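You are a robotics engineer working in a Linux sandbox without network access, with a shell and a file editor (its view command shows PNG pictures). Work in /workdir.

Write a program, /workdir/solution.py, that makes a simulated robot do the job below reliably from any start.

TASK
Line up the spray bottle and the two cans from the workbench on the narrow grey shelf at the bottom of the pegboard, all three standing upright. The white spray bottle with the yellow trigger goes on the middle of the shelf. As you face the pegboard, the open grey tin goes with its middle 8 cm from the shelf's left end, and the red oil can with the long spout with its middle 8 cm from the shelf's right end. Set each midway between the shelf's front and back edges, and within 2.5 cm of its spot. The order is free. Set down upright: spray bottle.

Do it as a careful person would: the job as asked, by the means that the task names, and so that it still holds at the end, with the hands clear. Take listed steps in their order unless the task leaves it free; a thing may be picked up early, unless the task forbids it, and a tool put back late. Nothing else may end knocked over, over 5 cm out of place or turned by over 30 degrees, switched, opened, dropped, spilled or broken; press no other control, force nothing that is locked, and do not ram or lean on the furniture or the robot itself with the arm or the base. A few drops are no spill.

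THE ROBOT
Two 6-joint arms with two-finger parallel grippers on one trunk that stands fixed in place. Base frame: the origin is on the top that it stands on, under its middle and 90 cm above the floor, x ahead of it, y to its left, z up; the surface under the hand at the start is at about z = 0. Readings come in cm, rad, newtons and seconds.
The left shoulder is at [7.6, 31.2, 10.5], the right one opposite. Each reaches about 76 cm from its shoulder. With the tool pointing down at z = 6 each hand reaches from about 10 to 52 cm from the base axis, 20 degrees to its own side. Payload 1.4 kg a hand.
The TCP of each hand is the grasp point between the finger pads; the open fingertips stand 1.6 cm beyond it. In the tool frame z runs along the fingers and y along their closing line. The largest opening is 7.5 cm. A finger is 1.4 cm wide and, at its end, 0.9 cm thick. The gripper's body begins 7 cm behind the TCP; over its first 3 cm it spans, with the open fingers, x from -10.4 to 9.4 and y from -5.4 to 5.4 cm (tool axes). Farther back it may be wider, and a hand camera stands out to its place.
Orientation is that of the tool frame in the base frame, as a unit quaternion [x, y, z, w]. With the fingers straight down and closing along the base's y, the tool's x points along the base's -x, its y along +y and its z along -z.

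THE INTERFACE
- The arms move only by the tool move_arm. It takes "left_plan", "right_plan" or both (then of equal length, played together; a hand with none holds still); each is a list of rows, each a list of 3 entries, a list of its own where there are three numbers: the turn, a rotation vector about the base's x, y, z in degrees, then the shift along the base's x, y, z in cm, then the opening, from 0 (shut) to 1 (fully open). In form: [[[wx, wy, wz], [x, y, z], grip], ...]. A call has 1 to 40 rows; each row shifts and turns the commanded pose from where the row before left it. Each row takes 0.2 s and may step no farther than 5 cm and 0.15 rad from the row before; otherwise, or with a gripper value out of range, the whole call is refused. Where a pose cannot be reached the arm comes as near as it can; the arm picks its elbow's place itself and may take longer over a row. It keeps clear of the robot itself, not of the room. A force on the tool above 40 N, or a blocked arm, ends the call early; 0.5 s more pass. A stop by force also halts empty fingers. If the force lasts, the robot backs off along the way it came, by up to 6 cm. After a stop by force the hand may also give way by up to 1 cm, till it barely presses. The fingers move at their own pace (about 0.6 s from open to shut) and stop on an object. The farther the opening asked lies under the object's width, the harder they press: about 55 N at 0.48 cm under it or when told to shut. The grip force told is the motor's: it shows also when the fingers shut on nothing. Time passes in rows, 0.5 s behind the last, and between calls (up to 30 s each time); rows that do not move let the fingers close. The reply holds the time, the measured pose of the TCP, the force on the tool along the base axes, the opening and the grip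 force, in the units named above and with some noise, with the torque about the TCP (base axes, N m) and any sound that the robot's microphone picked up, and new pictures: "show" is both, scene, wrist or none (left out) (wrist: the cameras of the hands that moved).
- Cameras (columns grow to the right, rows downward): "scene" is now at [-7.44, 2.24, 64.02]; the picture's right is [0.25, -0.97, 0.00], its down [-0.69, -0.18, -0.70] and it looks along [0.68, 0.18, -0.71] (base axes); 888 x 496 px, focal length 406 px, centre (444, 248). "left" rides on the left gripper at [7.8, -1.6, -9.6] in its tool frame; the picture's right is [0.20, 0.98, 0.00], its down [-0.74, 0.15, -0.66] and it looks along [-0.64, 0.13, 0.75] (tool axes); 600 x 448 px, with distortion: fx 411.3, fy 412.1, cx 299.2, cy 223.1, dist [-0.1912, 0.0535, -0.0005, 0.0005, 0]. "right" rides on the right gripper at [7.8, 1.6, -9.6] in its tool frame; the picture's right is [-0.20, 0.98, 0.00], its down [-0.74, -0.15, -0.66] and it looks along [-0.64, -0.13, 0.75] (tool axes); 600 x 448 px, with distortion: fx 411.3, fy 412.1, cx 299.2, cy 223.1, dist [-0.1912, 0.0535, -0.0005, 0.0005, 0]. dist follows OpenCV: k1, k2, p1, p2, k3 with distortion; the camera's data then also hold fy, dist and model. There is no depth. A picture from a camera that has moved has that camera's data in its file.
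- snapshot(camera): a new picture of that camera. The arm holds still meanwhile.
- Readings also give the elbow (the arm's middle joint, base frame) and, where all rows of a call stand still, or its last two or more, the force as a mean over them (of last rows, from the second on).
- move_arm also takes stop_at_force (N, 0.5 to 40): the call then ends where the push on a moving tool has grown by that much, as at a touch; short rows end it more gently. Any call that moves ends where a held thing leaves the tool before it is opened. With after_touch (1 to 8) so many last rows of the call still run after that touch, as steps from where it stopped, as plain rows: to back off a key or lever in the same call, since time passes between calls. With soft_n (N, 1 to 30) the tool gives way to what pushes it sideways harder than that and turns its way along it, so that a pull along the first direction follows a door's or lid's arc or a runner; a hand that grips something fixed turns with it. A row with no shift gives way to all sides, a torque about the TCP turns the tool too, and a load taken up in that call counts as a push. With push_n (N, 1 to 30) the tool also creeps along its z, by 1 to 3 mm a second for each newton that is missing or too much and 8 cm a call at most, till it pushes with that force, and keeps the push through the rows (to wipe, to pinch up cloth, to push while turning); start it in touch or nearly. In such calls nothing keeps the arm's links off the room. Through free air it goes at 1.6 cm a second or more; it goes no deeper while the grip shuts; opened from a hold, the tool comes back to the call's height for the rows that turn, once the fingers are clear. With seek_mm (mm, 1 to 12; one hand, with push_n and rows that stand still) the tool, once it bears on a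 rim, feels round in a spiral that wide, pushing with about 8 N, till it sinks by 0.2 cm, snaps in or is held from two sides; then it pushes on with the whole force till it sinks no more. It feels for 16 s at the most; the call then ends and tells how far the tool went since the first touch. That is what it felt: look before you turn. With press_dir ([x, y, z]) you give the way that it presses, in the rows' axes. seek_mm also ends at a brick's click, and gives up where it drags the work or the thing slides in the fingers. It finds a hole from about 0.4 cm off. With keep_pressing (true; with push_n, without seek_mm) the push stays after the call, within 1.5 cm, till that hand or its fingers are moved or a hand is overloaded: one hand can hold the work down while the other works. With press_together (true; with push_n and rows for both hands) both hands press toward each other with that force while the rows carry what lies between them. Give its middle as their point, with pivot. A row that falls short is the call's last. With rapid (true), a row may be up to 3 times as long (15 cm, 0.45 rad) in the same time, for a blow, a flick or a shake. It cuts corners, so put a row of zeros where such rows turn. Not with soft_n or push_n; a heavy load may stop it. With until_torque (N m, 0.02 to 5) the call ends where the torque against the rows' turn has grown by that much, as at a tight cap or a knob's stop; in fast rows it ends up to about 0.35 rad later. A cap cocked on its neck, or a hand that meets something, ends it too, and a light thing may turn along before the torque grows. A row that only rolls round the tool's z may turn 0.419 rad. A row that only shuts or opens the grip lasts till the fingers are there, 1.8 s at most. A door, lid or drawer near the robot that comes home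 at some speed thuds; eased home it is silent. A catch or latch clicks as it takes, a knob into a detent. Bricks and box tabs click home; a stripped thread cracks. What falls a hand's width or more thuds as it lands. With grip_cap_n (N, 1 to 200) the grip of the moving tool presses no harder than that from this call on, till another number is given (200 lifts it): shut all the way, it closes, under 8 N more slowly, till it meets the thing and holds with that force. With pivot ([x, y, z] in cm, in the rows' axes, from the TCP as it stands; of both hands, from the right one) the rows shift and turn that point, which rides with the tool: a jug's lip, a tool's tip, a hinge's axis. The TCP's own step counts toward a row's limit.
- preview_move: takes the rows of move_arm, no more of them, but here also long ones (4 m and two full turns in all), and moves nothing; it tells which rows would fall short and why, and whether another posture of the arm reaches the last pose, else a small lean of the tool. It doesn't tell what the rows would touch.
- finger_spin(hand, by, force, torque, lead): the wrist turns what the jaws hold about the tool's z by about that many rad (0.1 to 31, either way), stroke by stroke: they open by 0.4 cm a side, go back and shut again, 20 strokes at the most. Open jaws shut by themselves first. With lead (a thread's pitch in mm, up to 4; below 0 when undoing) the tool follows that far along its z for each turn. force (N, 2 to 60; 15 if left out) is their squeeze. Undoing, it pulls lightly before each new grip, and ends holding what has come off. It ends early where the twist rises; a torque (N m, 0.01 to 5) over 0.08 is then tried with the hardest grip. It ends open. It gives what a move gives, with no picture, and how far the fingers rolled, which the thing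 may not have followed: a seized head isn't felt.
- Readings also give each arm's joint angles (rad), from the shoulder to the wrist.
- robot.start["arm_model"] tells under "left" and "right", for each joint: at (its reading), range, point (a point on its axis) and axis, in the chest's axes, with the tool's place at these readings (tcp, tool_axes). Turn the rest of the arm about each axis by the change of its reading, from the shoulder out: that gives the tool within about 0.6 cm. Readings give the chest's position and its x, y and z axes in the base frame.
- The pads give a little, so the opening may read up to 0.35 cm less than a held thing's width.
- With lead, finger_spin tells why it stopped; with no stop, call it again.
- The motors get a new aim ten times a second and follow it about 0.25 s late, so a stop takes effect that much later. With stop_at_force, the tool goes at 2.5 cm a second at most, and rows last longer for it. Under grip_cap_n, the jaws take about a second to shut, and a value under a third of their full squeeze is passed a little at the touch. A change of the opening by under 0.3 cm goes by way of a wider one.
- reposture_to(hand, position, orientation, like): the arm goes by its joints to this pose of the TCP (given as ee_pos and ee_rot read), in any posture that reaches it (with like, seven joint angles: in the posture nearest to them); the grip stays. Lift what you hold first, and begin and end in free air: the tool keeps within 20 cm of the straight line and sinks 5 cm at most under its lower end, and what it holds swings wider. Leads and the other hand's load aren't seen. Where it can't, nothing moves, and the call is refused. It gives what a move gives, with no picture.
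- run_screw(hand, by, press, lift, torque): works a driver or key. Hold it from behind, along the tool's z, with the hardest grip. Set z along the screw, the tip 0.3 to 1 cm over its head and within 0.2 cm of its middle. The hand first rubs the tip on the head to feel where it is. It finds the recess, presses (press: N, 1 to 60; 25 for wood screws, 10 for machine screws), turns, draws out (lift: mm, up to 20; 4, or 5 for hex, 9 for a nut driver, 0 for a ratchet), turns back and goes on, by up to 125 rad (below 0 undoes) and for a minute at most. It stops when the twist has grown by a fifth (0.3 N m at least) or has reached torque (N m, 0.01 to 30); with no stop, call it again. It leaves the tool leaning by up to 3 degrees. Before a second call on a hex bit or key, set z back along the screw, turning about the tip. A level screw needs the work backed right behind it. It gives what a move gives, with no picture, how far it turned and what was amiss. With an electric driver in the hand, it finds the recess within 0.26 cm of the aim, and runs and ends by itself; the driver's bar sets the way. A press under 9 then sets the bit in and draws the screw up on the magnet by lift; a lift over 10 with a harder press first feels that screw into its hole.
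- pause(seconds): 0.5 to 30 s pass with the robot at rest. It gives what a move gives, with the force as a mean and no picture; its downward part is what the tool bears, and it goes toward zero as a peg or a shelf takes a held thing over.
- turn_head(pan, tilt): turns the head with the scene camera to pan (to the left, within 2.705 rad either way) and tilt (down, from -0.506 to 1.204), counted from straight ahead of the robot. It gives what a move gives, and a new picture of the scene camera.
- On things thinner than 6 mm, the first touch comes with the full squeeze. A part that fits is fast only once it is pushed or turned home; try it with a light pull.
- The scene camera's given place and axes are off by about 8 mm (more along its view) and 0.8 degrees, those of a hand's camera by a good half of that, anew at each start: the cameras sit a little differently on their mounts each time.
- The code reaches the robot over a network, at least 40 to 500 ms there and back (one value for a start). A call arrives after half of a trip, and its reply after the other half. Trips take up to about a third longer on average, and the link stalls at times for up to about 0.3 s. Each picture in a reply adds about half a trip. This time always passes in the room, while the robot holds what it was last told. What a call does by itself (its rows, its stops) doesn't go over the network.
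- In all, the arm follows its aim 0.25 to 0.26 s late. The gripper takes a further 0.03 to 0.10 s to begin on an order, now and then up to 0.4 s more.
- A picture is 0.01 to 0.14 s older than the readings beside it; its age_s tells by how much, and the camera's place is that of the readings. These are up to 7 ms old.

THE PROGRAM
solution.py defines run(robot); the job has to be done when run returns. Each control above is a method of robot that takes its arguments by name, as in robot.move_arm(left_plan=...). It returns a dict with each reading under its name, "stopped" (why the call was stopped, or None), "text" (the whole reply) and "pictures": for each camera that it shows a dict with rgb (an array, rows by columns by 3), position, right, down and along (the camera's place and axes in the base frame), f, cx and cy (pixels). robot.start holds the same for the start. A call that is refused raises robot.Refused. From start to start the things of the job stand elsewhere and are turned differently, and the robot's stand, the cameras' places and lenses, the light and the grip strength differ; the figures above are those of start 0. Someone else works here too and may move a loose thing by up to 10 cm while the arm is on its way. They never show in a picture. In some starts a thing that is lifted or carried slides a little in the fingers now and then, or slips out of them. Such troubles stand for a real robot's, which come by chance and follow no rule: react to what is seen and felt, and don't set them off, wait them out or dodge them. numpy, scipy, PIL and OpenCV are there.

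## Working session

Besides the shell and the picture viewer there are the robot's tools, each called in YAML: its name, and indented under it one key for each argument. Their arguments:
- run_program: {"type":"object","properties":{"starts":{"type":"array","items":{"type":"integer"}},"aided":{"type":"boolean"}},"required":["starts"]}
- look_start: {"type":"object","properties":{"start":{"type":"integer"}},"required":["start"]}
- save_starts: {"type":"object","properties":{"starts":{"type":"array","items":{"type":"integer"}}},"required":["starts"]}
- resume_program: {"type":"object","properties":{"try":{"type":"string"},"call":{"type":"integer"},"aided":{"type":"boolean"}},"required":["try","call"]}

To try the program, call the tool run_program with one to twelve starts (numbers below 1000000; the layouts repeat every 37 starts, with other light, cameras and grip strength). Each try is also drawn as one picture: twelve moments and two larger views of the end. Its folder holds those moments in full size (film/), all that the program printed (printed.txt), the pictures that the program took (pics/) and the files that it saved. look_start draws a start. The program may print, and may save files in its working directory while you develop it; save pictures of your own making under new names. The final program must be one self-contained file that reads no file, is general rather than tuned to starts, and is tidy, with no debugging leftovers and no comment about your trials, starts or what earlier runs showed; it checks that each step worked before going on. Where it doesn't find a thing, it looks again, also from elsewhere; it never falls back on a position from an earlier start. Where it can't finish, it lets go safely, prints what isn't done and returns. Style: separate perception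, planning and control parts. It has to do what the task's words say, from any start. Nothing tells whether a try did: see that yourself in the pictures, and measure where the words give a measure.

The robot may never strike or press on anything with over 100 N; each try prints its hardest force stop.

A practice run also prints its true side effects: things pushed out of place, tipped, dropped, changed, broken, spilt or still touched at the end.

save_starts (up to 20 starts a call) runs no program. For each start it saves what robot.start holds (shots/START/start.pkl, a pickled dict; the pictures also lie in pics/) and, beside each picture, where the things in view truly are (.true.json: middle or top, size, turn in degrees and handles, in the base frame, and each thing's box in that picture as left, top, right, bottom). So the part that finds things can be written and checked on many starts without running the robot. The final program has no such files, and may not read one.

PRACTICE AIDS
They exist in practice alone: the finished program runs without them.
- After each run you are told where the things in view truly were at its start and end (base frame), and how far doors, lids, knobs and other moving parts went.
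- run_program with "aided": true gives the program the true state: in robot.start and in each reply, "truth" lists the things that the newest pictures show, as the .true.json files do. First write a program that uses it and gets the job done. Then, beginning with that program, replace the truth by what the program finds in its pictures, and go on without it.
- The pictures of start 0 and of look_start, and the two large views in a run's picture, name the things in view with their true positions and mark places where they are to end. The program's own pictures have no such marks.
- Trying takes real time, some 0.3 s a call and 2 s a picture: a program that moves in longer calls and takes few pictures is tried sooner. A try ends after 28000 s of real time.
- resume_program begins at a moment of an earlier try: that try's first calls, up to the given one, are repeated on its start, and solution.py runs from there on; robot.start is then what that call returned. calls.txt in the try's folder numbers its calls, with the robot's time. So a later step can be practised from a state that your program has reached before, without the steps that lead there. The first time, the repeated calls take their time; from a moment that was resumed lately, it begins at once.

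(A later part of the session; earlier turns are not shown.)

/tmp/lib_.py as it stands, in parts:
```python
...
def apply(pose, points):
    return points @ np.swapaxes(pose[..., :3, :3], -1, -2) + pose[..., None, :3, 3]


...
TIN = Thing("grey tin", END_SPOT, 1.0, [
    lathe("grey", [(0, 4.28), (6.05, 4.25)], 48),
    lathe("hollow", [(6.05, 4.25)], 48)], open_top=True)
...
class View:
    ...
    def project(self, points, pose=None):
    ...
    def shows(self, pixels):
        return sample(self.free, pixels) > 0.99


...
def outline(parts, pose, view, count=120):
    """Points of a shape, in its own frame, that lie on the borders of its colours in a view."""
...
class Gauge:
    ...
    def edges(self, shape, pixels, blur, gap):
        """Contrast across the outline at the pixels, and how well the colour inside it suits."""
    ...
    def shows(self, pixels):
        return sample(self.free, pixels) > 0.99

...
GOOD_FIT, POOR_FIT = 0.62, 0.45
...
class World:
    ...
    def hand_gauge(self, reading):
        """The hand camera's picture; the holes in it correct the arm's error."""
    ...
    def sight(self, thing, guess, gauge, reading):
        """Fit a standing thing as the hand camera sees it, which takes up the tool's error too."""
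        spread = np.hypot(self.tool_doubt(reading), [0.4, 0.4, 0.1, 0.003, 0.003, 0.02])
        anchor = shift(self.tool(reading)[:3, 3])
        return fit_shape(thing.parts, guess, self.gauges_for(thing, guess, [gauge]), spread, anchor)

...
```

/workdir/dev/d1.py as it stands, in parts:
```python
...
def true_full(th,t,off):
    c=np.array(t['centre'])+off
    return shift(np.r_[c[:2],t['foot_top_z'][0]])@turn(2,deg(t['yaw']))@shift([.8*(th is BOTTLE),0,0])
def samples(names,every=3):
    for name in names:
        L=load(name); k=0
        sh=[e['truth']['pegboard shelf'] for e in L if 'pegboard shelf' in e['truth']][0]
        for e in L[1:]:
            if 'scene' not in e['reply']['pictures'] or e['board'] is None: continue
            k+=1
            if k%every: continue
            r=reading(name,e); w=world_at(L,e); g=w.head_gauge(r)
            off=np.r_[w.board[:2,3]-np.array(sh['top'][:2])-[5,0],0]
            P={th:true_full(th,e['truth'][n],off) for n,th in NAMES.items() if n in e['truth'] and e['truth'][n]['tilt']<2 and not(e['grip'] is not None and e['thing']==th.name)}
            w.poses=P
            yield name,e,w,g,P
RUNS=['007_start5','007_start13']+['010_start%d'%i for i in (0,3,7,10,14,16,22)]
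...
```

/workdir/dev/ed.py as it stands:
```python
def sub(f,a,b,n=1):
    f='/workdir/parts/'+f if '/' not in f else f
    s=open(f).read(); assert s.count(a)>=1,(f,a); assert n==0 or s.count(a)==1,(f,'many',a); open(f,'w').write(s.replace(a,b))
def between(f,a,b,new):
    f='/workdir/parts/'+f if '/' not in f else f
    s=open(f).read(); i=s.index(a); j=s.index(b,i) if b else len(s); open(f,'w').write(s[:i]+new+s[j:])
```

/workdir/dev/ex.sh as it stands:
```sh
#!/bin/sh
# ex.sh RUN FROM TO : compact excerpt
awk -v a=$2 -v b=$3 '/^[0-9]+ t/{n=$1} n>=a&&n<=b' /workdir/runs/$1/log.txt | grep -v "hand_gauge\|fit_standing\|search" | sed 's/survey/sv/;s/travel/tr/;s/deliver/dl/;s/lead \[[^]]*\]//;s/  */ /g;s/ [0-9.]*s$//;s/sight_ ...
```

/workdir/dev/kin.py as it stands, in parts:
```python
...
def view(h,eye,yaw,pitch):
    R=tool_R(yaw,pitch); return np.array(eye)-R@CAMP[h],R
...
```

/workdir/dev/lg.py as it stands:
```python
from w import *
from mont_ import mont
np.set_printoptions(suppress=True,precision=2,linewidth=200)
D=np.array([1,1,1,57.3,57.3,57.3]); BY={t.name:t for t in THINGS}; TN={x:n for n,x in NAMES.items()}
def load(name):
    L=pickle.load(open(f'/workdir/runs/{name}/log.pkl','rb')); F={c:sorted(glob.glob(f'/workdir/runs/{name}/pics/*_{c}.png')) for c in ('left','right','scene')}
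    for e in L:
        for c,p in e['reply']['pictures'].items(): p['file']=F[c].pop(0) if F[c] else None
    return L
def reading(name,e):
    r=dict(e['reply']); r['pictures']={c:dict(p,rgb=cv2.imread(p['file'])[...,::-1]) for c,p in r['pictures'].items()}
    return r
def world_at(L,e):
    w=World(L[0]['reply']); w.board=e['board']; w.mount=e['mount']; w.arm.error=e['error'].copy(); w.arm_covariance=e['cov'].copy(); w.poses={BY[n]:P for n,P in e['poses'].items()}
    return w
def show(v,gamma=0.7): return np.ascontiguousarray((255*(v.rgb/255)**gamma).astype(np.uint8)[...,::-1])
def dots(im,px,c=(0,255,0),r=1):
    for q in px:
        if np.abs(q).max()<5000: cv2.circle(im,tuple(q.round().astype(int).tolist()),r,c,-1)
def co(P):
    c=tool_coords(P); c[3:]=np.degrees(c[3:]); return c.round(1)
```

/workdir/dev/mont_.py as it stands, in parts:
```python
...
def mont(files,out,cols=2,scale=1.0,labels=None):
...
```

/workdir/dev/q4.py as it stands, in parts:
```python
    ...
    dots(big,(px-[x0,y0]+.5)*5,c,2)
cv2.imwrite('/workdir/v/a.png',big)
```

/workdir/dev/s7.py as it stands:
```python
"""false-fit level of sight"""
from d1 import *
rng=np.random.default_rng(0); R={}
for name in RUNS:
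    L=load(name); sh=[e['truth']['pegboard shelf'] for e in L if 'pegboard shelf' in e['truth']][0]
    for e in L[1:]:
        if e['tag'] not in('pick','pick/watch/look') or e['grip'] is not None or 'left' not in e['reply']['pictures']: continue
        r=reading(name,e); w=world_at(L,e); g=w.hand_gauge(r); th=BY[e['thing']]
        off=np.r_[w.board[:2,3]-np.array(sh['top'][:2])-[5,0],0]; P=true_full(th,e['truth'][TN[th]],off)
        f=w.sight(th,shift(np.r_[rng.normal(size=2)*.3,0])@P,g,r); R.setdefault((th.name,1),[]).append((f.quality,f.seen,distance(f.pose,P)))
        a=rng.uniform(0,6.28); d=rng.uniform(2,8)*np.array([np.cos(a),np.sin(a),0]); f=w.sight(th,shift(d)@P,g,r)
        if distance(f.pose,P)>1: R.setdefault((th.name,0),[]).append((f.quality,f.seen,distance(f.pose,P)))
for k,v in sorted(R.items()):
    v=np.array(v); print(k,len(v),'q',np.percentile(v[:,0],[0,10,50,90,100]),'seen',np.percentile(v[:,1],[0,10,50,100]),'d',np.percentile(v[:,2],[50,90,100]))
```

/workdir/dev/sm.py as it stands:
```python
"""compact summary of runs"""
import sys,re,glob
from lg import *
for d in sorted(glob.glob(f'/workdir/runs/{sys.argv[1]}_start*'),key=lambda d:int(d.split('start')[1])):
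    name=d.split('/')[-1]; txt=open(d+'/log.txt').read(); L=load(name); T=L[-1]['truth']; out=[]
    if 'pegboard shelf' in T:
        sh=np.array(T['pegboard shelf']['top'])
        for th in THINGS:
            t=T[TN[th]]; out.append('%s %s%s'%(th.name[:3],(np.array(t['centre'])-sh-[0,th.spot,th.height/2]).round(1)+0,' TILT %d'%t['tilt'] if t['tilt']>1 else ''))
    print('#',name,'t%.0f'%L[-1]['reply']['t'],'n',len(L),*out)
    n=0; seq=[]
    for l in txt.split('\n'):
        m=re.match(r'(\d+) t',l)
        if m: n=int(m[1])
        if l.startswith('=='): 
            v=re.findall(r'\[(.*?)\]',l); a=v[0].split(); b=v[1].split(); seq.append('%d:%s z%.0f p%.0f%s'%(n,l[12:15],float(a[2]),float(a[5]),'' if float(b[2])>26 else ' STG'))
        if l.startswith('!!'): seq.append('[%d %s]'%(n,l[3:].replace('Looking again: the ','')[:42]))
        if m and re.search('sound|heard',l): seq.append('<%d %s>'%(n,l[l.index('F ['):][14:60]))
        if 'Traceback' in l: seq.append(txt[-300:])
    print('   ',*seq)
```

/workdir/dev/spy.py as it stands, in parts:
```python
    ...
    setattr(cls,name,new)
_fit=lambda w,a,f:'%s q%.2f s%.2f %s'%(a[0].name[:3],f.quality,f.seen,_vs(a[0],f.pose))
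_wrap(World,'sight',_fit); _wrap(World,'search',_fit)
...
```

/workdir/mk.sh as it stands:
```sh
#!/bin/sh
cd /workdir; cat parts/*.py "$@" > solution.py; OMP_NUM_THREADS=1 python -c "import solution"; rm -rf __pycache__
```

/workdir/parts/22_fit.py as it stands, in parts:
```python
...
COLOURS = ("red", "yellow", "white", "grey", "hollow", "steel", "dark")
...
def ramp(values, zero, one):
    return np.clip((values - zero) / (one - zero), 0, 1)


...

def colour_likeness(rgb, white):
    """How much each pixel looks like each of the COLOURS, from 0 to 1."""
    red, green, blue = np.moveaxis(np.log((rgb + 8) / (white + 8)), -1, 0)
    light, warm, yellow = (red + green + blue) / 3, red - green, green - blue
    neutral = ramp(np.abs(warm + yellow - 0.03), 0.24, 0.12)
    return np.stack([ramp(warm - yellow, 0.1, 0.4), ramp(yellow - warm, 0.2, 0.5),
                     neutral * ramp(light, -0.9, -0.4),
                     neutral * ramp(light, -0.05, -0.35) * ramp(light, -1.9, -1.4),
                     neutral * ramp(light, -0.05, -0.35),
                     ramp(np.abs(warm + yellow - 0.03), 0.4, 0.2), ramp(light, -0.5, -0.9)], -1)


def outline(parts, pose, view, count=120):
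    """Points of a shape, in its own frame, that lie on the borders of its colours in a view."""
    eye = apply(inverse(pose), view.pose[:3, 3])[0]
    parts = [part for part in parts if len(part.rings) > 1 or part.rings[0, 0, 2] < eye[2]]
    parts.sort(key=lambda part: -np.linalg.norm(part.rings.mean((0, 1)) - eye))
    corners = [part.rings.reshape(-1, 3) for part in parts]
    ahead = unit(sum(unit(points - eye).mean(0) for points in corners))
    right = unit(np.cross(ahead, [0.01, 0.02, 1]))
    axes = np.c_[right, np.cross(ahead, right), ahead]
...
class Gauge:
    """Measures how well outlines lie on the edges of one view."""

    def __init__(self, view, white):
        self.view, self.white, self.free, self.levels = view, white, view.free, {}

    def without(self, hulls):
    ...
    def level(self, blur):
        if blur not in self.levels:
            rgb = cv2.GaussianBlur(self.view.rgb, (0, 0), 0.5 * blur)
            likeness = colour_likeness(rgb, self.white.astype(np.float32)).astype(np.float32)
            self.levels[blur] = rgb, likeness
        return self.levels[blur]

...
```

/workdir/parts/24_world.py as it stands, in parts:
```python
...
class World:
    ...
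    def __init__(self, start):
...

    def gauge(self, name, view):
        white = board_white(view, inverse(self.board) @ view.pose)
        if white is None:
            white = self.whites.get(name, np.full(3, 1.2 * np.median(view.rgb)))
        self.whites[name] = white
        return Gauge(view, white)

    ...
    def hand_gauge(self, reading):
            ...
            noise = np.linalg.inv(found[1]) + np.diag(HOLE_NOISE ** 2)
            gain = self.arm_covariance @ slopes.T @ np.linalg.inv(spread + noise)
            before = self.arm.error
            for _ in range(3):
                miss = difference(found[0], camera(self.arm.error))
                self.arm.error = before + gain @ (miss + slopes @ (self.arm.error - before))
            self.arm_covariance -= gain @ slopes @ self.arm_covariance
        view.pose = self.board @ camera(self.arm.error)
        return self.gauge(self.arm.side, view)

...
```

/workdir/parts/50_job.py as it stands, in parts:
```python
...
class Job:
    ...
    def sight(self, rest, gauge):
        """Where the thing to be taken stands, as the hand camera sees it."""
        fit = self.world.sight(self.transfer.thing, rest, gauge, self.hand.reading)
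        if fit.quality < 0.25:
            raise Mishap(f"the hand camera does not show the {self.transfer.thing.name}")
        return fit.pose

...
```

```bash
cd /workdir/dev; export OMP_NUM_THREADS=1; cat > s8.py <<'E'
from d1 import *
ims=[];lab=[]
for name in RUNS:
    L=load(name); sh=[e['truth']['pegboard shelf'] for e in L if 'pegboard shelf' in e['truth']][0]
    E=[e for e in L[1:] if e['tag'] in('pick','pick/watch/look') and e['grip'] is None and 'left' in e['reply']['pictures'] and e['thing']==TIN.name]
    for e in E[:1]:
        r=reading(name,e); w=world_at(L,e); g=w.hand_gauge(r); th=TIN
        off=np.r_[w.board[:2,3]-np.array(sh['top'][:2])-[5,0],0]; P=true_full(th,e['truth'][TN[th]],off)
        f=w.sight(th,P,g,r)
        im=show(g.view); o=outline(th.parts,f.pose,g.view,150); px=g.view.project(apply(f.pose,o.points)); c,s=g.edges(o,px,1.6,1.6); v=g.shows(px)
        dots(im,px[v&(s>.5)&(c>.11)],r=2); dots(im,px[v&(s<=.5)],(0,0,255),2); dots(im,px[v&(s>.5)&(c<=.11)],(255,0,0),2); ims.append(im); lab.append('%s q%.2f'%(name[4:],f.quality))
mont(ims,'/workdir/v/a.png',3,.7,lab)
E
python s8.py
```

```text
(no output)
```

View /workdir/v/a.png

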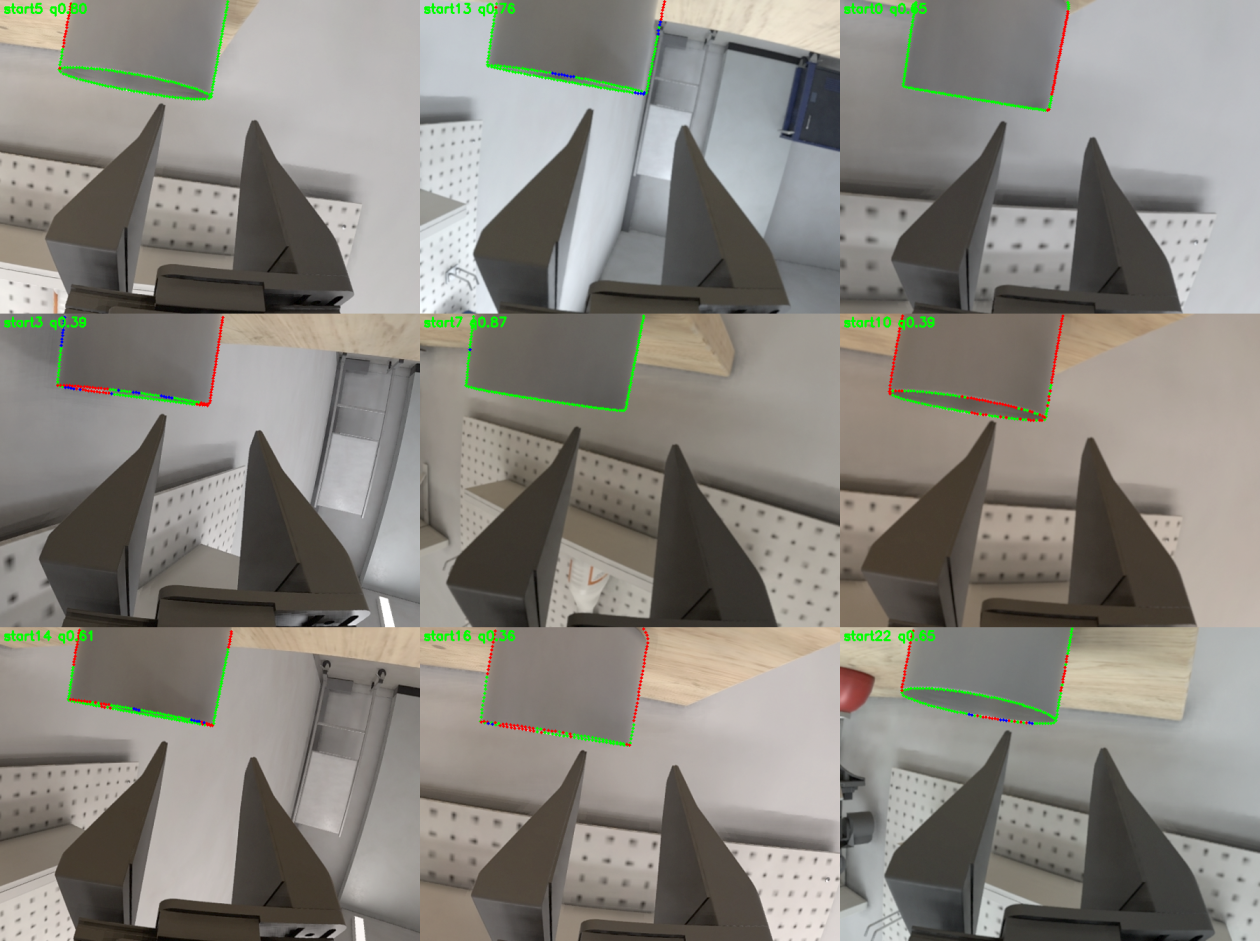

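```bash
cd /workdir/dev; export OMP_NUM_THREADS=1; python - <<'E'
from ed import *
f='22_fit.py'
between(f,'def colour_likeness','def outline','''def colour_likeness(rgb, white, leeway):
    """How much each pixel looks like each of the COLOURS, from 0 to 1, with some leeway for the light."""
    red, green, blue = np.moveaxis(np.log((rgb + 8) / (white + 8)), -1, 0)
    light, warm, yellow = (red + green + blue) / 3, red - green, green - blue
    tint = np.abs(warm + yellow - 0.03) - 0.15 * leeway
    neutral, dim = ramp(tint, 0.24, 0.12), ramp(light - leeway, -0.05, -0.35)
    return np.stack([ramp(warm - yellow + 0.2 * leeway, 0.1, 0.4), ramp(yellow - warm + 0.3 * leeway, 0.2, 0.5),
                     neutral * ramp(light + leeway, -0.9, -0.4), neutral * dim * ramp(light, -1.9, -1.4),
                     neutral * dim, ramp(tint, 0.4, 0.2), ramp(light, -0.5, -0.9)], -1)


''')
sub(f,'''    def __init__(self, view, white):
        self.view, self.white, self.free, self.levels = view, white, view.free, {}
''','''    def __init__(self, view, white, leeway=0.0):
        self.view, self.white, self.leeway = view, white.astype(np.float32), leeway
        self.free, self.levels = view.free, {}
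''')
sub(f,'''            likeness = colour_likeness(rgb, self.white.astype(np.float32)).astype(np.float32)
            self.levels[blur] = rgb, likeness
''','''            self.levels[blur] = rgb, colour_likeness(rgb, self.white, self.leeway)
''')
f='24_world.py'
sub(f,'def gauge(self, name, view):','def gauge(self, name, view, leeway=0.0):')
sub(f,'return Gauge(view, white)','return Gauge(view, white, leeway)')
sub(f,'return self.gauge(self.arm.side, view)','return self.gauge(self.arm.side, view, leeway=0.5)')
E
python s7.py
```

```text
('grey tin', 0) 27 q [0.   0.02 0.29 0.59 0.64] seen [0.   0.09 0.64 1.  ] d [5.27 7.88 9.53]
('grey tin', 1) 29 q [0.66 0.75 0.82 0.9  0.96] seen [0.39 0.41 0.65 0.76] d [0.24 0.46 0.56]
('oil can', 0) 36 q [0.   0.04 0.19 0.43 0.73] seen [0.07 0.13 0.34 0.61] d [5.42 7.74 8.48]
('oil can', 1) 38 q [0.56 0.74 0.8  0.85 0.88] seen [0.2  0.28 0.41 0.52] d [0.25 0.36 0.5 ]
('spray bottle', 0) 34 q [0.02 0.04 0.12 0.27 0.65] seen [0.04 0.16 0.29 0.56] d [5.68 7.45 8.21]
('spray bottle', 1) 37 q [0.56 0.61 0.75 0.83 0.88] seen [0.27 0.32 0.4  0.54] d [0.19 0.4  0.77]
```

```bash
cd /workdir/dev; python - <<'E'
from ed import *
sub('50_job.py','if fit.quality < 0.25:','if fit.quality < POOR_FIT or fit.seen < 0.12:')
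E
cd ..; ./mk.sh dev/spy.py
```

```text
(no output)
```

run_program:
  starts: [3,34,14,6,28,12]
  aided: true

```text
start 3: the program ran to its end; ended at 444 s after 195 calls; force stops 0; side effects: none; picture: runs/013_start3/film.png
truly, at the start (base frame, cm): degreaser spray bottle middle [22.6, 15.9, 11.2], turned 0.0 degrees; pegboard shelf top [47.7, 22.0, 25.8], turned -90.0 degrees; nut tin middle [48.3, 23.4, 3.0], turned 178.0 degrees; oil can middle [36.3, -8.9, 9.4], turned -92.0 degrees; clogged sanding disc middle [25.0, -29.5, 0.1], turned -60.0 degrees; bench scale middle [42.3, -45.0, 0.9], turned -90.0 degrees; bench scale tare button middle [33.7, -50.5, 1.9], slid to -0.0 (shut 0.0, open 0.2); degreaser spray bottle trigger middle [19.5, 15.9, 18.0], turned to -0.0 degrees (shut 0.0, open 20.0)
truly, at the end (base frame, cm): degreaser spray bottle middle [47.3, 22.2, 37.0], turned -16.0 degrees; pegboard shelf top [47.7, 22.0, 25.8], turned -90.0 degrees; nut tin middle [48.0, 38.0, 28.8], turned 124.0 degrees; oil can middle [47.3, 5.6, 35.2], turned -56.0 degrees; clogged sanding disc middle [25.0, -29.5, 0.1], turned -60.0 degrees; bench scale middle [42.3, -45.0, 0.9], turned -90.0 degrees; bench scale tare button middle [33.7, -50.5, 1.9], slid to -0.0 (shut 0.0, open 0.2); degreaser spray bottle trigger middle [44.3, 23.1, 43.8], turned to -0.0 degrees (shut 0.0, open 20.0); masking tape middle [50.2, 53.8, 61.8], turned 79.0 degrees
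truly, parts that move: bench scale tare button slides from 0 (shut) to 2 (open) mm: -0 at the start, -0 to -0 on the way, -0 at the end; degreaser spray bottle trigger turns from 0 (shut) to 20 (open) degrees: -0 at the start, -0 to -0 on the way, -0 at the end; socket switch turns from -7 (shut) to 7 (open) degrees: -7 at the start, -7 to -7 on the way, -7 at the end

start 34: the program ran to its end; ended at 345 s after 175 calls; force stops 0; side effects: none; picture: runs/013_start34/film.png
truly, at the start (base frame, cm): degreaser spray bottle middle [25.1, 35.8, 11.2], turned 0.0 degrees; nut tin middle [53.2, 46.5, 3.0], turned -92.0 degrees; oil can middle [30.2, 16.6, 9.4], turned -16.0 degrees; bench scale tare button middle [38.7, -35.5, 1.9], slid to -0.0 (shut 0.0, open 0.2); bench scale middle [47.3, -30.0, 0.9], turned -90.0 degrees; degreaser spray bottle trigger middle [22.0, 35.8, 18.0], turned to -0.0 degrees (shut 0.0, open 20.0); clogged sanding disc middle [30.0, -14.5, 0.1], turned -60.0 degrees; ink pad lid middle [36.6, -48.9, 0.2], turned to 180.0 degrees (shut 0.0, open 180.0); ink pad middle [36.6, -56.0, 0.7], turned 0.0 degrees
truly, at the end (base frame, cm): degreaser spray bottle middle [52.5, 36.9, 37.0], turned 0.0 degrees; pegboard shelf top [52.7, 37.0, 25.8], turned -90.0 degrees; nut tin middle [52.7, 52.9, 28.8], turned -83.0 degrees; oil can middle [53.0, 21.1, 35.2], turned 57.0 degrees; bench scale tare button middle [38.7, -35.5, 1.9], slid to -0.0 (shut 0.0, open 0.2); bench scale middle [47.3, -30.0, 0.9], turned -90.0 degrees; clogged sanding disc middle [30.0, -14.5, 0.1], turned -60.0 degrees; ink pad lid middle [36.6, -48.9, 0.2], turned to 180.0 degrees (shut 0.0, open 180.0); degreaser spray bottle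 trigger middle [49.4, 36.9, 43.8], turned to -0.0 degrees (shut 0.0, open 20.0); ink pad middle [36.6, -56.0, 0.7], turned 0.0 degrees; blue backing pad middle [47.3, -27.0, 55.0], turned 30.0 degrees
truly, parts that move: bench scale tare button slides from 0 (shut) to 2 (open) mm: -0 at the start, -0 to -0 on the way, -0 at the end; degreaser spray bottle trigger turns from 0 (shut) to 20 (open) degrees: -0 at the start, -0 to -0 on the way, -0 at the end; ink pad lid turns from 0 (shut) to 180 (open) degrees: 180 at the start, 180 to 180 on the way, 180 at the end; socket switch turns from -7 (shut) to 7 (open) degrees: -7 at the start, -7 to -7 on the way, -7 at the end; second socket switch turns from -7 (shut) to 7 (open) degrees: 7 at the start, 7 to 7 on the way, 7 at the end

start 14: the program ran to its end; ended at 508 s after 204 calls; force stops 0; side effects: none; picture: runs/013_start14/film.png
truly, at the start (base frame, cm): degreaser spray bottle middle [34.6, 37.7, 11.2], turned 0.0 degrees; pegboard shelf top [47.7, 42.0, 25.8], turned -90.0 degrees; nut tin middle [27.2, 48.9, 3.0], turned 171.0 degrees; oil can middle [27.9, 18.0, 9.4], turned -86.0 degrees; bench scale middle [42.3, -25.0, 0.9], turned -90.0 degrees; degreaser spray bottle trigger middle [31.5, 37.7, 18.0], turned to -0.0 degrees (shut 0.0, open 20.0); bench scale tare button middle [33.7, -30.5, 1.9], slid to -0.0 (shut 0.0, open 0.2); clogged sanding disc middle [25.0, -9.5, 0.1], turned -60.0 degrees; ink pad lid middle [31.6, -43.9, 0.2], turned to 180.0 degrees (shut 0.0, open 180.0)
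truly, at the end (base frame, cm): degreaser spray bottle middle [47.4, 41.7, 37.0], turned 14.0 degrees; pegboard shelf top [47.7, 42.0, 25.8], turned -90.0 degrees; nut tin middle [47.7, 57.9, 28.8], turned 118.0 degrees; oil can middle [47.8, 26.0, 35.2], turned -62.0 degrees; bench scale middle [42.3, -25.0, 0.9], turned -90.0 degrees; bench scale tare button middle [33.7, -30.5, 1.9], slid to -0.0 (shut 0.0, open 0.2); second socket switch middle [53.4, -33.5, 18.7], turned to 7.0 degrees (shut -7.0, open 7.0); clogged sanding disc middle [25.0, -9.5, 0.1], turned -60.0 degrees; degreaser spray bottle trigger middle [44.4, 41.0, 43.8], turned to -0.0 degrees (shut 0.0, open 20.0); ink pad lid middle [31.6, -43.9, 0.2], turned to 180.0 degrees (shut 0.0, open 180.0); ink pad middle [31.6, -51.0, 0.7], turned 0.0 degrees; blue backing pad middle [42.3, -22.0, 55.0], turned 30.0 degrees; spanner middle [50.8, 25.6, 57.2], turned 168.0 degrees
truly, parts that move: degreaser spray bottle trigger turns from 0 (shut) to 20 (open) degrees: -0 at the start, -0 to -0 on the way, -0 at the end; bench scale tare button slides from 0 (shut) to 2 (open) mm: -0 at the start, -0 to -0 on the way, -0 at the end; ink pad lid turns from 0 (shut) to 180 (open) degrees: 180 at the start, 180 to 180 on the way, 180 at the end; second socket switch turns from -7 (shut) to 7 (open) degrees: 7 at the start, 7 to 7 on the way, 7 at the end
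Looking again: the grey tin has slid in the fingers.
Looking again: a move ended early (stopped in row 1 (left hand): the held thing left the tool; the commanded pose is now the measured one).
Looking again: the grey tin is not in the fingers.

start 6: the program ran to its end; ended at 410 s after 195 calls; force stops 0; side effects: none; picture: runs/013_start6/film.png
truly, at the start (base frame, cm): degreaser spray bottle middle [21.6, 18.0, 11.2], turned 0.0 degrees; pegboard shelf top [47.7, 32.0, 25.8], turned -90.0 degrees; nut tin middle [38.6, 37.2, 3.0], turned -178.0 degrees; oil can middle [32.9, -4.9, 9.4], turned -86.0 degrees; bench scale middle [42.3, -35.0, 0.9], turned -90.0 degrees; clogged sanding disc middle [25.0, -19.5, 0.1], turned -60.0 degrees; bench scale tare button middle [33.7, -40.5, 1.9], slid to -0.0 (shut 0.0, open 0.2); degreaser spray bottle trigger middle [18.5, 18.0, 18.0], turned to -0.0 degrees (shut 0.0, open 20.0); ink pad lid middle [31.6, -53.9, 0.2], turned to 180.0 degrees (shut 0.0, open 180.0); rubber stamp middle [21.8, -58.0, 3.9], turned -90.0 degrees; ink pad middle [31.6, -61.0, 0.7], turned 0.0 degrees
truly, at the end (base frame, cm): degreaser spray bottle middle [47.2, 31.9, 37.0], turned -1.0 degrees; pegboard shelf top [47.7, 32.0, 25.8], turned -90.0 degrees; nut tin middle [47.8, 48.0, 28.8], turned -169.0 degrees; oil can middle [48.1, 16.0, 35.2], turned -61.0 degrees; bench scale middle [42.3, -35.0, 0.9], turned -90.0 degrees; clogged sanding disc middle [25.0, -19.5, 0.1], turned -60.0 degrees; bench scale tare button middle [33.7, -40.5, 1.9], slid to -0.0 (shut 0.0, open 0.2); degreaser spray bottle trigger middle [44.1, 31.9, 43.8], turned to -0.0 degrees (shut 0.0, open 20.0); blue backing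 pad middle [42.3, -32.0, 55.0], turned 30.0 degrees; masking tape middle [50.2, 63.8, 61.8], turned 79.0 degrees
truly, parts that move: bench scale tare button slides from 0 (shut) to 2 (open) mm: -0 at the start, -0 to -0 on the way, -0 at the end; degreaser spray bottle trigger turns from 0 (shut) to 20 (open) degrees: -0 at the start, -0 to -0 on the way, -0 at the end; ink pad lid turns from 0 (shut) to 180 (open) degrees: 180 at the start, 180 to 180 on the way, 180 at the end; second socket switch turns from -7 (shut) to 7 (open) degrees: 7 at the start, 7 to 7 on the way, 7 at the end; socket switch turns from -7 (shut) to 7 (open) degrees: -7 at the start, -7 to -7 on the way, -7 at the end
Looking again: the grey tin is not where it was thought to be.

start 28: the program ran to its end; ended at 371 s after 180 calls; force stops 0; side effects: none; picture: runs/013_start28/film.png
truly, at the start (base frame, cm): degreaser spray bottle middle [19.7, 15.0, 11.2], turned 0.0 degrees; pegboard shelf top [47.7, 22.0, 25.8], turned -90.0 degrees; nut tin middle [26.1, 27.7, 3.0], turned 172.0 degrees; oil can middle [24.8, -7.1, 9.4], turned 15.0 degrees; clogged sanding disc middle [25.0, -29.5, 0.1], turned -60.0 degrees; bench scale middle [42.3, -45.0, 0.9], turned -90.0 degrees; bench scale tare button middle [33.7, -50.5, 1.9], slid to -0.0 (shut 0.0, open 0.2); degreaser spray bottle trigger middle [16.6, 15.0, 18.0], turned to -0.0 degrees (shut 0.0, open 20.0); ink pad lid middle [31.6, -63.9, 0.2], turned to 180.0 degrees (shut 0.0, open 180.0)
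truly, at the end (base frame, cm): degreaser spray bottle middle [47.2, 22.4, 37.0], turned -15.0 degrees; pegboard shelf top [47.7, 22.0, 25.8], turned -90.0 degrees; nut tin middle [47.8, 38.0, 28.8], turned -122.0 degrees; oil can middle [48.0, 6.1, 35.2], turned 65.0 degrees; clogged sanding disc middle [25.0, -29.5, 0.1], turned -60.0 degrees; bench scale middle [42.3, -45.0, 0.9], turned -90.0 degrees; bench scale tare button middle [33.7, -50.5, 1.9], slid to -0.0 (shut 0.0, open 0.2); degreaser spray bottle trigger middle [44.3, 23.2, 43.8], turned to -0.0 degrees (shut 0.0, open 20.0); masking tape middle [50.2, 53.8, 61.8], turned 79.0 degrees
truly, parts that move: bench scale tare button slides from 0 (shut) to 2 (open) mm: -0 at the start, -0 to -0 on the way, -0 at the end; degreaser spray bottle trigger turns from 0 (shut) to 20 (open) degrees: -0 at the start, -0 to -0 on the way, -0 at the end; ink pad lid turns from 0 (shut) to 180 (open) degrees: 180 at the start, 180 to 180 on the way, 180 at the end; socket switch turns from -7 (shut) to 7 (open) degrees: -7 at the start, -7 to -7 on the way, -7 at the end; second socket switch turns from -7 (shut) to 7 (open) degrees: 7 at the start, 7 to 7 on the way, 7 at the end

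start 12: the program ran to its end; ended at 331 s after 166 calls; force stops 0; side effects: none; picture: runs/013_start12/film.png
truly, at the start (base frame, cm): degreaser spray bottle middle [44.8, 29.9, 11.2], turned 0.0 degrees; pegboard shelf top [52.7, 37.0, 25.8], turned -90.0 degrees; nut tin middle [44.1, 41.2, 3.0], turned 86.0 degrees; oil can middle [38.1, 14.9, 9.4], turned -107.0 degrees; bench scale tare button middle [38.7, -35.5, 1.9], slid to -0.0 (shut 0.0, open 0.2); bench scale middle [47.3, -30.0, 0.9], turned -90.0 degrees; clogged sanding disc middle [30.0, -14.5, 0.1], turned -60.0 degrees; ink pad lid middle [36.6, -48.9, 0.2], turned to 180.0 degrees (shut 0.0, open 180.0); ink pad middle [36.6, -56.0, 0.7], turned 0.0 degrees; degreaser spray bottle trigger middle [41.7, 29.9, 18.0], turned to -0.0 degrees (shut 0.0, open 20.0); measuring jug middle [47.8, -69.0, 7.3], turned -120.0 degrees
truly, at the end (base frame, cm): degreaser spray bottle middle [52.4, 37.1, 37.0], turned 0.0 degrees; pegboard shelf top [52.7, 37.0, 25.8], turned -90.0 degrees; nut tin middle [52.8, 52.9, 28.8], turned 97.0 degrees; oil can middle [52.9, 21.1, 35.2], turned -79.0 degrees; bench scale tare button middle [38.7, -35.5, 1.9], slid to -0.0 (shut 0.0, open 0.2); bench scale middle [47.3, -30.0, 0.9], turned -90.0 degrees; socket switch middle [58.4, -35.5, 18.7], turned to -7.0 degrees (shut -7.0, open 7.0); clogged sanding disc middle [30.0, -14.5, 0.1], turned -60.0 degrees; ink pad lid middle [36.6, -48.9, 0.2], turned to 180.0 degrees (shut 0.0, open 180.0); degreaser spray bottle trigger middle [49.4, 37.2, 43.8], turned to -0.0 degrees (shut 0.0, open 20.0); ink pad middle [36.6, -56.0, 0.7], turned 0.0 degrees; measuring jug middle [47.8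, -69.0, 7.3], turned -120.0 degrees; blue backing pad middle [47.3, -27.0, 55.0], turned 30.0 degrees
truly, parts that move: bench scale tare button slides from 0 (shut) to 2 (open) mm: -0 at the start, -0 to -0 on the way, -0 at the end; ink pad lid turns from 0 (shut) to 180 (open) degrees: 180 at the start, 180 to 180 on the way, 180 at the end; degreaser spray bottle trigger turns from 0 (shut) to 20 (open) degrees: -0 at the start, -0 to -0 on the way, -0 at the end; socket switch turns from -7 (shut) to 7 (open) degrees: -7 at the start, -7 to -7 on the way, -7 at the end
Looking again: a move ended early (stopped in row 9 (left hand): the held thing left the tool; the commanded pose is now the measured one).
Looking again: the spray bottle is not in the fingers.
```

```bash
cd /workdir/dev; export OMP_NUM_THREADS=1; python sm.py 013; grep -n "!!" ../runs/013_start14/log.txt ../runs/013_start6/log.txt | cut -c1-80
```

```text
# 013_start3 t443 n 196 gre [0.3 0.  0. ] spr [-0.4  0.2  0.1] oil [-0.4 -0.4  0.1]
    7:oil z10 p10 60:gre z5 p27 107:spr z21 p45 STG 148:spr z21 p-0
# 013_start6 t409 n 196 gre [0.1 0.  0. ] spr [-0.5 -0.1  0.1] oil [0.4 0.  0.1]
    5:gre z5 p36 [12 grey tin is not where it was thought to be] 17:gre z5 p33 63:oil z10 p10 114:spr z21 p45 STG 152:spr z21 p-0
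# 013_start12 t330 n 167 gre [ 0.1 -0.1  0. ] spr [-0.3  0.1  0.1] oil [0.2 0.1 0.1]
    7:oil z10 p15 50:gre z5 p27 93:spr z21 p-0 [113 Looking again: a move ended early (stopped] [114 spray bottle is not in the fingers.] 121:spr z21 p-0
# 013_start14 t508 n 205 gre [ 0.  -0.1  0. ] spr [-0.3 -0.3  0.1] oil [0.1 0.  0.1]
    13:oil z10 p20 52:gre z5 p30 [72 grey tin has slid in the fingers.] 85:gre z5 p30 [117 Looking again: a move ended early (stopped] [118 grey tin is not in the fingers.] 121:gre z5 p30 163:spr z21 p-0
# 013_start28 t371 n 181 gre [0.1 0.  0. ] spr [-0.5  0.4  0.1] oil [0.3 0.1 0.1]
    5:gre z5 p36 45:oil z10 p10 96:spr z21 p45 STG 134:spr z21 p-0
# 013_start34 t345 n 176 gre [ 0.  -0.1  0. ] spr [-0.2 -0.1  0.1] oil [0.3 0.1 0.1]
    9:oil z10 p15 53:spr z21 p45 STG 86:spr z21 p-0 128:gre z5 p27
../runs/013_start14/log.txt:143:!! Looking again: the grey tin has slid in the f
../runs/013_start14/log.txt:223:!! Looking again: a move ended early (stopped in
../runs/013_start14/log.txt:226:!! Looking again: the grey tin is not in the fin
../runs/013_start6/log.txt:24:!! Looking again: the grey tin is not where it was
```

```bash
cd /workdir/dev; ./ex.sh 013_start14 66 85; echo ....; ./ex.sh 013_start14 100 121; echo; awk '/^[0-9]+ t/{n=$1} n>=4&&n<=17' ../runs/013_start6/log.txt | grep "search\|fit_st\|!!" | sed 's/  */ /g' | cut -c1-130
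```

```text
66 t162 advance/pick rows 2 [24.8 52.5 4.6 59.9 -0.3 29.5] w 1.3 F [-0. 0. 3.] 
67  H gre q0.77 s0.60 err [-0.46 -0.09 -0.18] tilt 2.2/2 yaw -172 true [27.1, 49.2, 3.1] ng1 grip [ 0.3 -0.3 -0.2 -1.6 0.5 -0.1]
68 t166 advance/pick rows 7 [24.4 52.4 6.9 59.9 0. 30.1] w 0.77 F [ 0. 0. -4.] 
70  H gre q0.73 s0.61 err [-0.33 -0.1 -0.31] tilt 8.6/10 yaw 179 true [27.5, 49.8, 5.1] ng1 grip [-0.2 -0.8 0.2 -7.8 4.3 -0.4]
71 t174 advance/dl/tr rows 10 [27.5 50.7 14.8 46.1 0.5 29. ] w 0.41 F [-2. -0. -3.] 
72  H gre q0.81 s0.69 err [-0.14 -0.12 -0.21] tilt 22.9/23 yaw 165 true [30.8, 48.4, 12.2] ng1 grip [ -0.7 -1.2 1.4 -18.8 11.1 -0.5]
!! Looking again: the grey tin has slid in the fingers.
73  H gre q0.81 s0.68 err [-0.14 -0.11 -0.2 ] tilt 22.9/23 yaw 165 true [30.8, 48.4, 12.2] ng1 grip [ -0.7 -1.2 1.4 -18.8 11.1 -0.5]
74 t183 advance/dl/tr rows 10 [26.6 50. 8.7 30.6 0.6 51.8] w 0.43 F [-2. -2. -4.] 
75  H gre q0.84 s0.68 err [-0.21 -0.03 -0.34] tilt 0.6/1 yaw 166 true [28.4, 46.0, 5.8] ng1 grip [ -0.7 -1.2 1.4 -18.8 11.1 -0.5]
76 t189 advance/dl rows 6 [26.6 49.8 7.2 30.2 0.6 52.2] w 0.38 F [-1. 1. -0.] 
77  H gre q0.82 s0.69 err [-0.18 -0.1 -0.4 ] tilt 0.7/1 yaw 166 true [28.3, 45.9, 4.3] ng1 grip [ -0.7 -1.2 1.4 -18.8 11.1 -0.5]
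78 t193 advance/dl rows 6 [26.5 49.9 6.2 30.5 0.6 52.3] w 0.38 F [-0. -1. 0.] 
79 t195 advance/dl rows 6 [26.4 49.8 5.9 30.6 0.5 52.3] w 0.41 F [ 1. 1. -1.] 
80  H gre q0.82 s0.69 err [-0.29 -0.03 -0.34] tilt 0.7/0 yaw 166 true [28.2, 45.8, 3.0] ng1 grip [ -0.7 -1.2 1.4 -18.8 11.1 -0.5]
81 t199 advance/dl/release rows 2 [26.4 49.8 5.9 30.6 0.2 52.2] w 4.23 F [-1. -2. -0.] 
82 t202 advance/sv/rise/back_out rows 12 [23.2 47.9 10.5 30.6 0.4 52.3] w 4.23 F [ 0. -1. -1.] 
83 t206 advance/sv/rise rows 16 [23.2 48. 27. 30.7 0.6 52.1] w 4.23 F [-0. -2. -3.] 
84 t209 advance/sv/tr rows 7 [24.3 48.5 33. 15.1 0.4 41.9] w 4.23 F [ 1. -1. -3.] 
85 == transfer grey tin cost 30 [26. 49.3 4.8 61.1 0. 30. ] -> [47.5 62.8 30.6 30.4 0. 30. ]
....
100 t242 advance/pick rows 2 [25.8 49.2 4.8 61. -0.5 29.8] w 1.07 F [-2. -1. 4.] 
101  H gre q0.73 s0.57 err [-0.37 -0.21 -0.13] tilt 1.5/1 yaw 164 true [28.1, 46.1, 3.1] ng1 grip [ 0.4 -0.2 -0. -1.3 -0.3 0.4]
102 t246 advance/pick rows 7 [25.5 49. 6.9 60.9 0.1 30.5] w 0.75 F [-1. -0. -3.] 
104  H gre q0.72 s0.59 err [-0.29 -0.13 -0.24] tilt 7.7/9 yaw 161 true [28.4, 46.4, 5.2] ng1 grip [ 0.2 -0.6 0.3 -8. -0.4 0.2]
105 t254 advance/dl/tr rows 10 [24.7 50.3 14.1 39. 0.3 29.8] w 0.74 F [-1. -2. -4.] 
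106  H gre q0.65 s0.60 err [-0.25 -0.08 -0.12] tilt 8.3/10 yaw 161 true [26.4, 46.5, 12.0] ng1 grip [ 0.2 -0.6 0.3 -8. -0.4 0.2]
107 t259 advance/dl/tr rows 10 [23.4 50. 22.6 24.7 0.8 29.7] w 0.6 F [ 1. -2. -4.] 
108  H gre q0.76 s1.21 err [-0.09 -0.15 0.03] tilt 13.7/16 yaw 156 true [24.7, 45.8, 20.6] ng2 grip [ 0. -0.9 0.2 -13.4 -1. -0.1]
109 t265 advance/dl/tr rows 10 [24.2 48.3 32.1 25.2 0.3 29.4] w 0.54 F [-1. -0. -3.] 
110  H gre q0.85 s1.37 err [ 0.02 -0.16 -0.06] tilt 20.5/21 yaw 155 true [25.5, 44.6, 30.1] ng2 grip [ 0. -1. 0.5 -19.8 -0.1 0. ]
111 t270 advance/dl/tr rows 10 [32.8 52.6 36. 21.4 0. 29.1] w 0.54 F [-1. -2. -5.] 
112  H gre q0.89 s1.54 err [-0.01 -0.11 -0.05] tilt 20.6/21 yaw 154 true [34.2, 48.4, 33.8] ng2 grip [ 0. -1. 0.5 -19.8 -0.1 0. ]
113 t276 advance/dl/tr rows 10 [36.6 61.9 35.1 24.9 0.1 29.2] w 0.54 F [ 0. -0. -1.] 
114  H gre q0.88 s1.51 err [-0.06 -0.08 -0.03] tilt 20.3/21 yaw 155 true [38.2, 57.9, 32.8] ng2 grip [ 0. -1. 0.5 -19.8 -0.1 0. ]
115 t289 advance/dl rows 40 [29.7 53.5 15.3 25.4 -0.1 44.1] w 0.54 F [-1. -1. -2.] 
116 t294 advance/dl rows 16 [27.3 50.4 7.9 25.5 0.3 49.1] w 0.0 F [2. 3. 1.] 
117 t295 advance/dl rows 3 [27.3 50.4 7.9 25.5 0.3 49.1] w 0.0 F [1. 0. 1.] stopped in row 1 (left hand): the held thing left the tool; the commanded 
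!! Looking again: a move ended early (stopped in row 1 (left hand): the held thing left the tool; the commanded pose is now the measured one).
118 !! Looking again: the grey tin is not in the fingers.
119 t301 advance/sv/rise rows 18 [27.4 50.4 26. 25.6 0.5 48.8] w 0.0 F [-2. -2. -2.] 
120 t304 advance/sv/tr rows 7 [24.4 48.5 33.1 15.2 0.2 41.7] w 0.0 F [ 0. -1. -2.] 
121 == transfer grey tin cost 29 [26.1 49.6 4.8 60. 0. 30. ] -> [47.5 62.8 30.6 30.4 0. 30. ]

 search gre q0.87 s1.00 err [ 0.1 -0.04 0.02] tilt 0.0/0 yaw 178 true [38.6, 37.2, 3.0] 0.4s
 search spr q0.79 s1.00 err [ 0.24 -0.12 -0.06] tilt 0.0/0 yaw 0 true [21.6, 18.0, 11.2] 1.7s
 search oil q0.82 s1.00 err [ 0.26 -0.11 -0.05] tilt 0.0/0 yaw 1 true [32.9, -4.9, 9.4] 0.8s
 fit_standing gre q0.08 s0.72 err [-5.52 1.4 0.02] tilt 0.0/0 yaw 179 true [44.3, 35.6, 3.0] 0.2s
 search gre q0.81 s1.00 err [0.11 0. 0.02] tilt 0.0/0 yaw 179 true [44.3, 35.6, 3.0] 0.5s
!! Looking again: the grey tin is not where it was thought to be.
```

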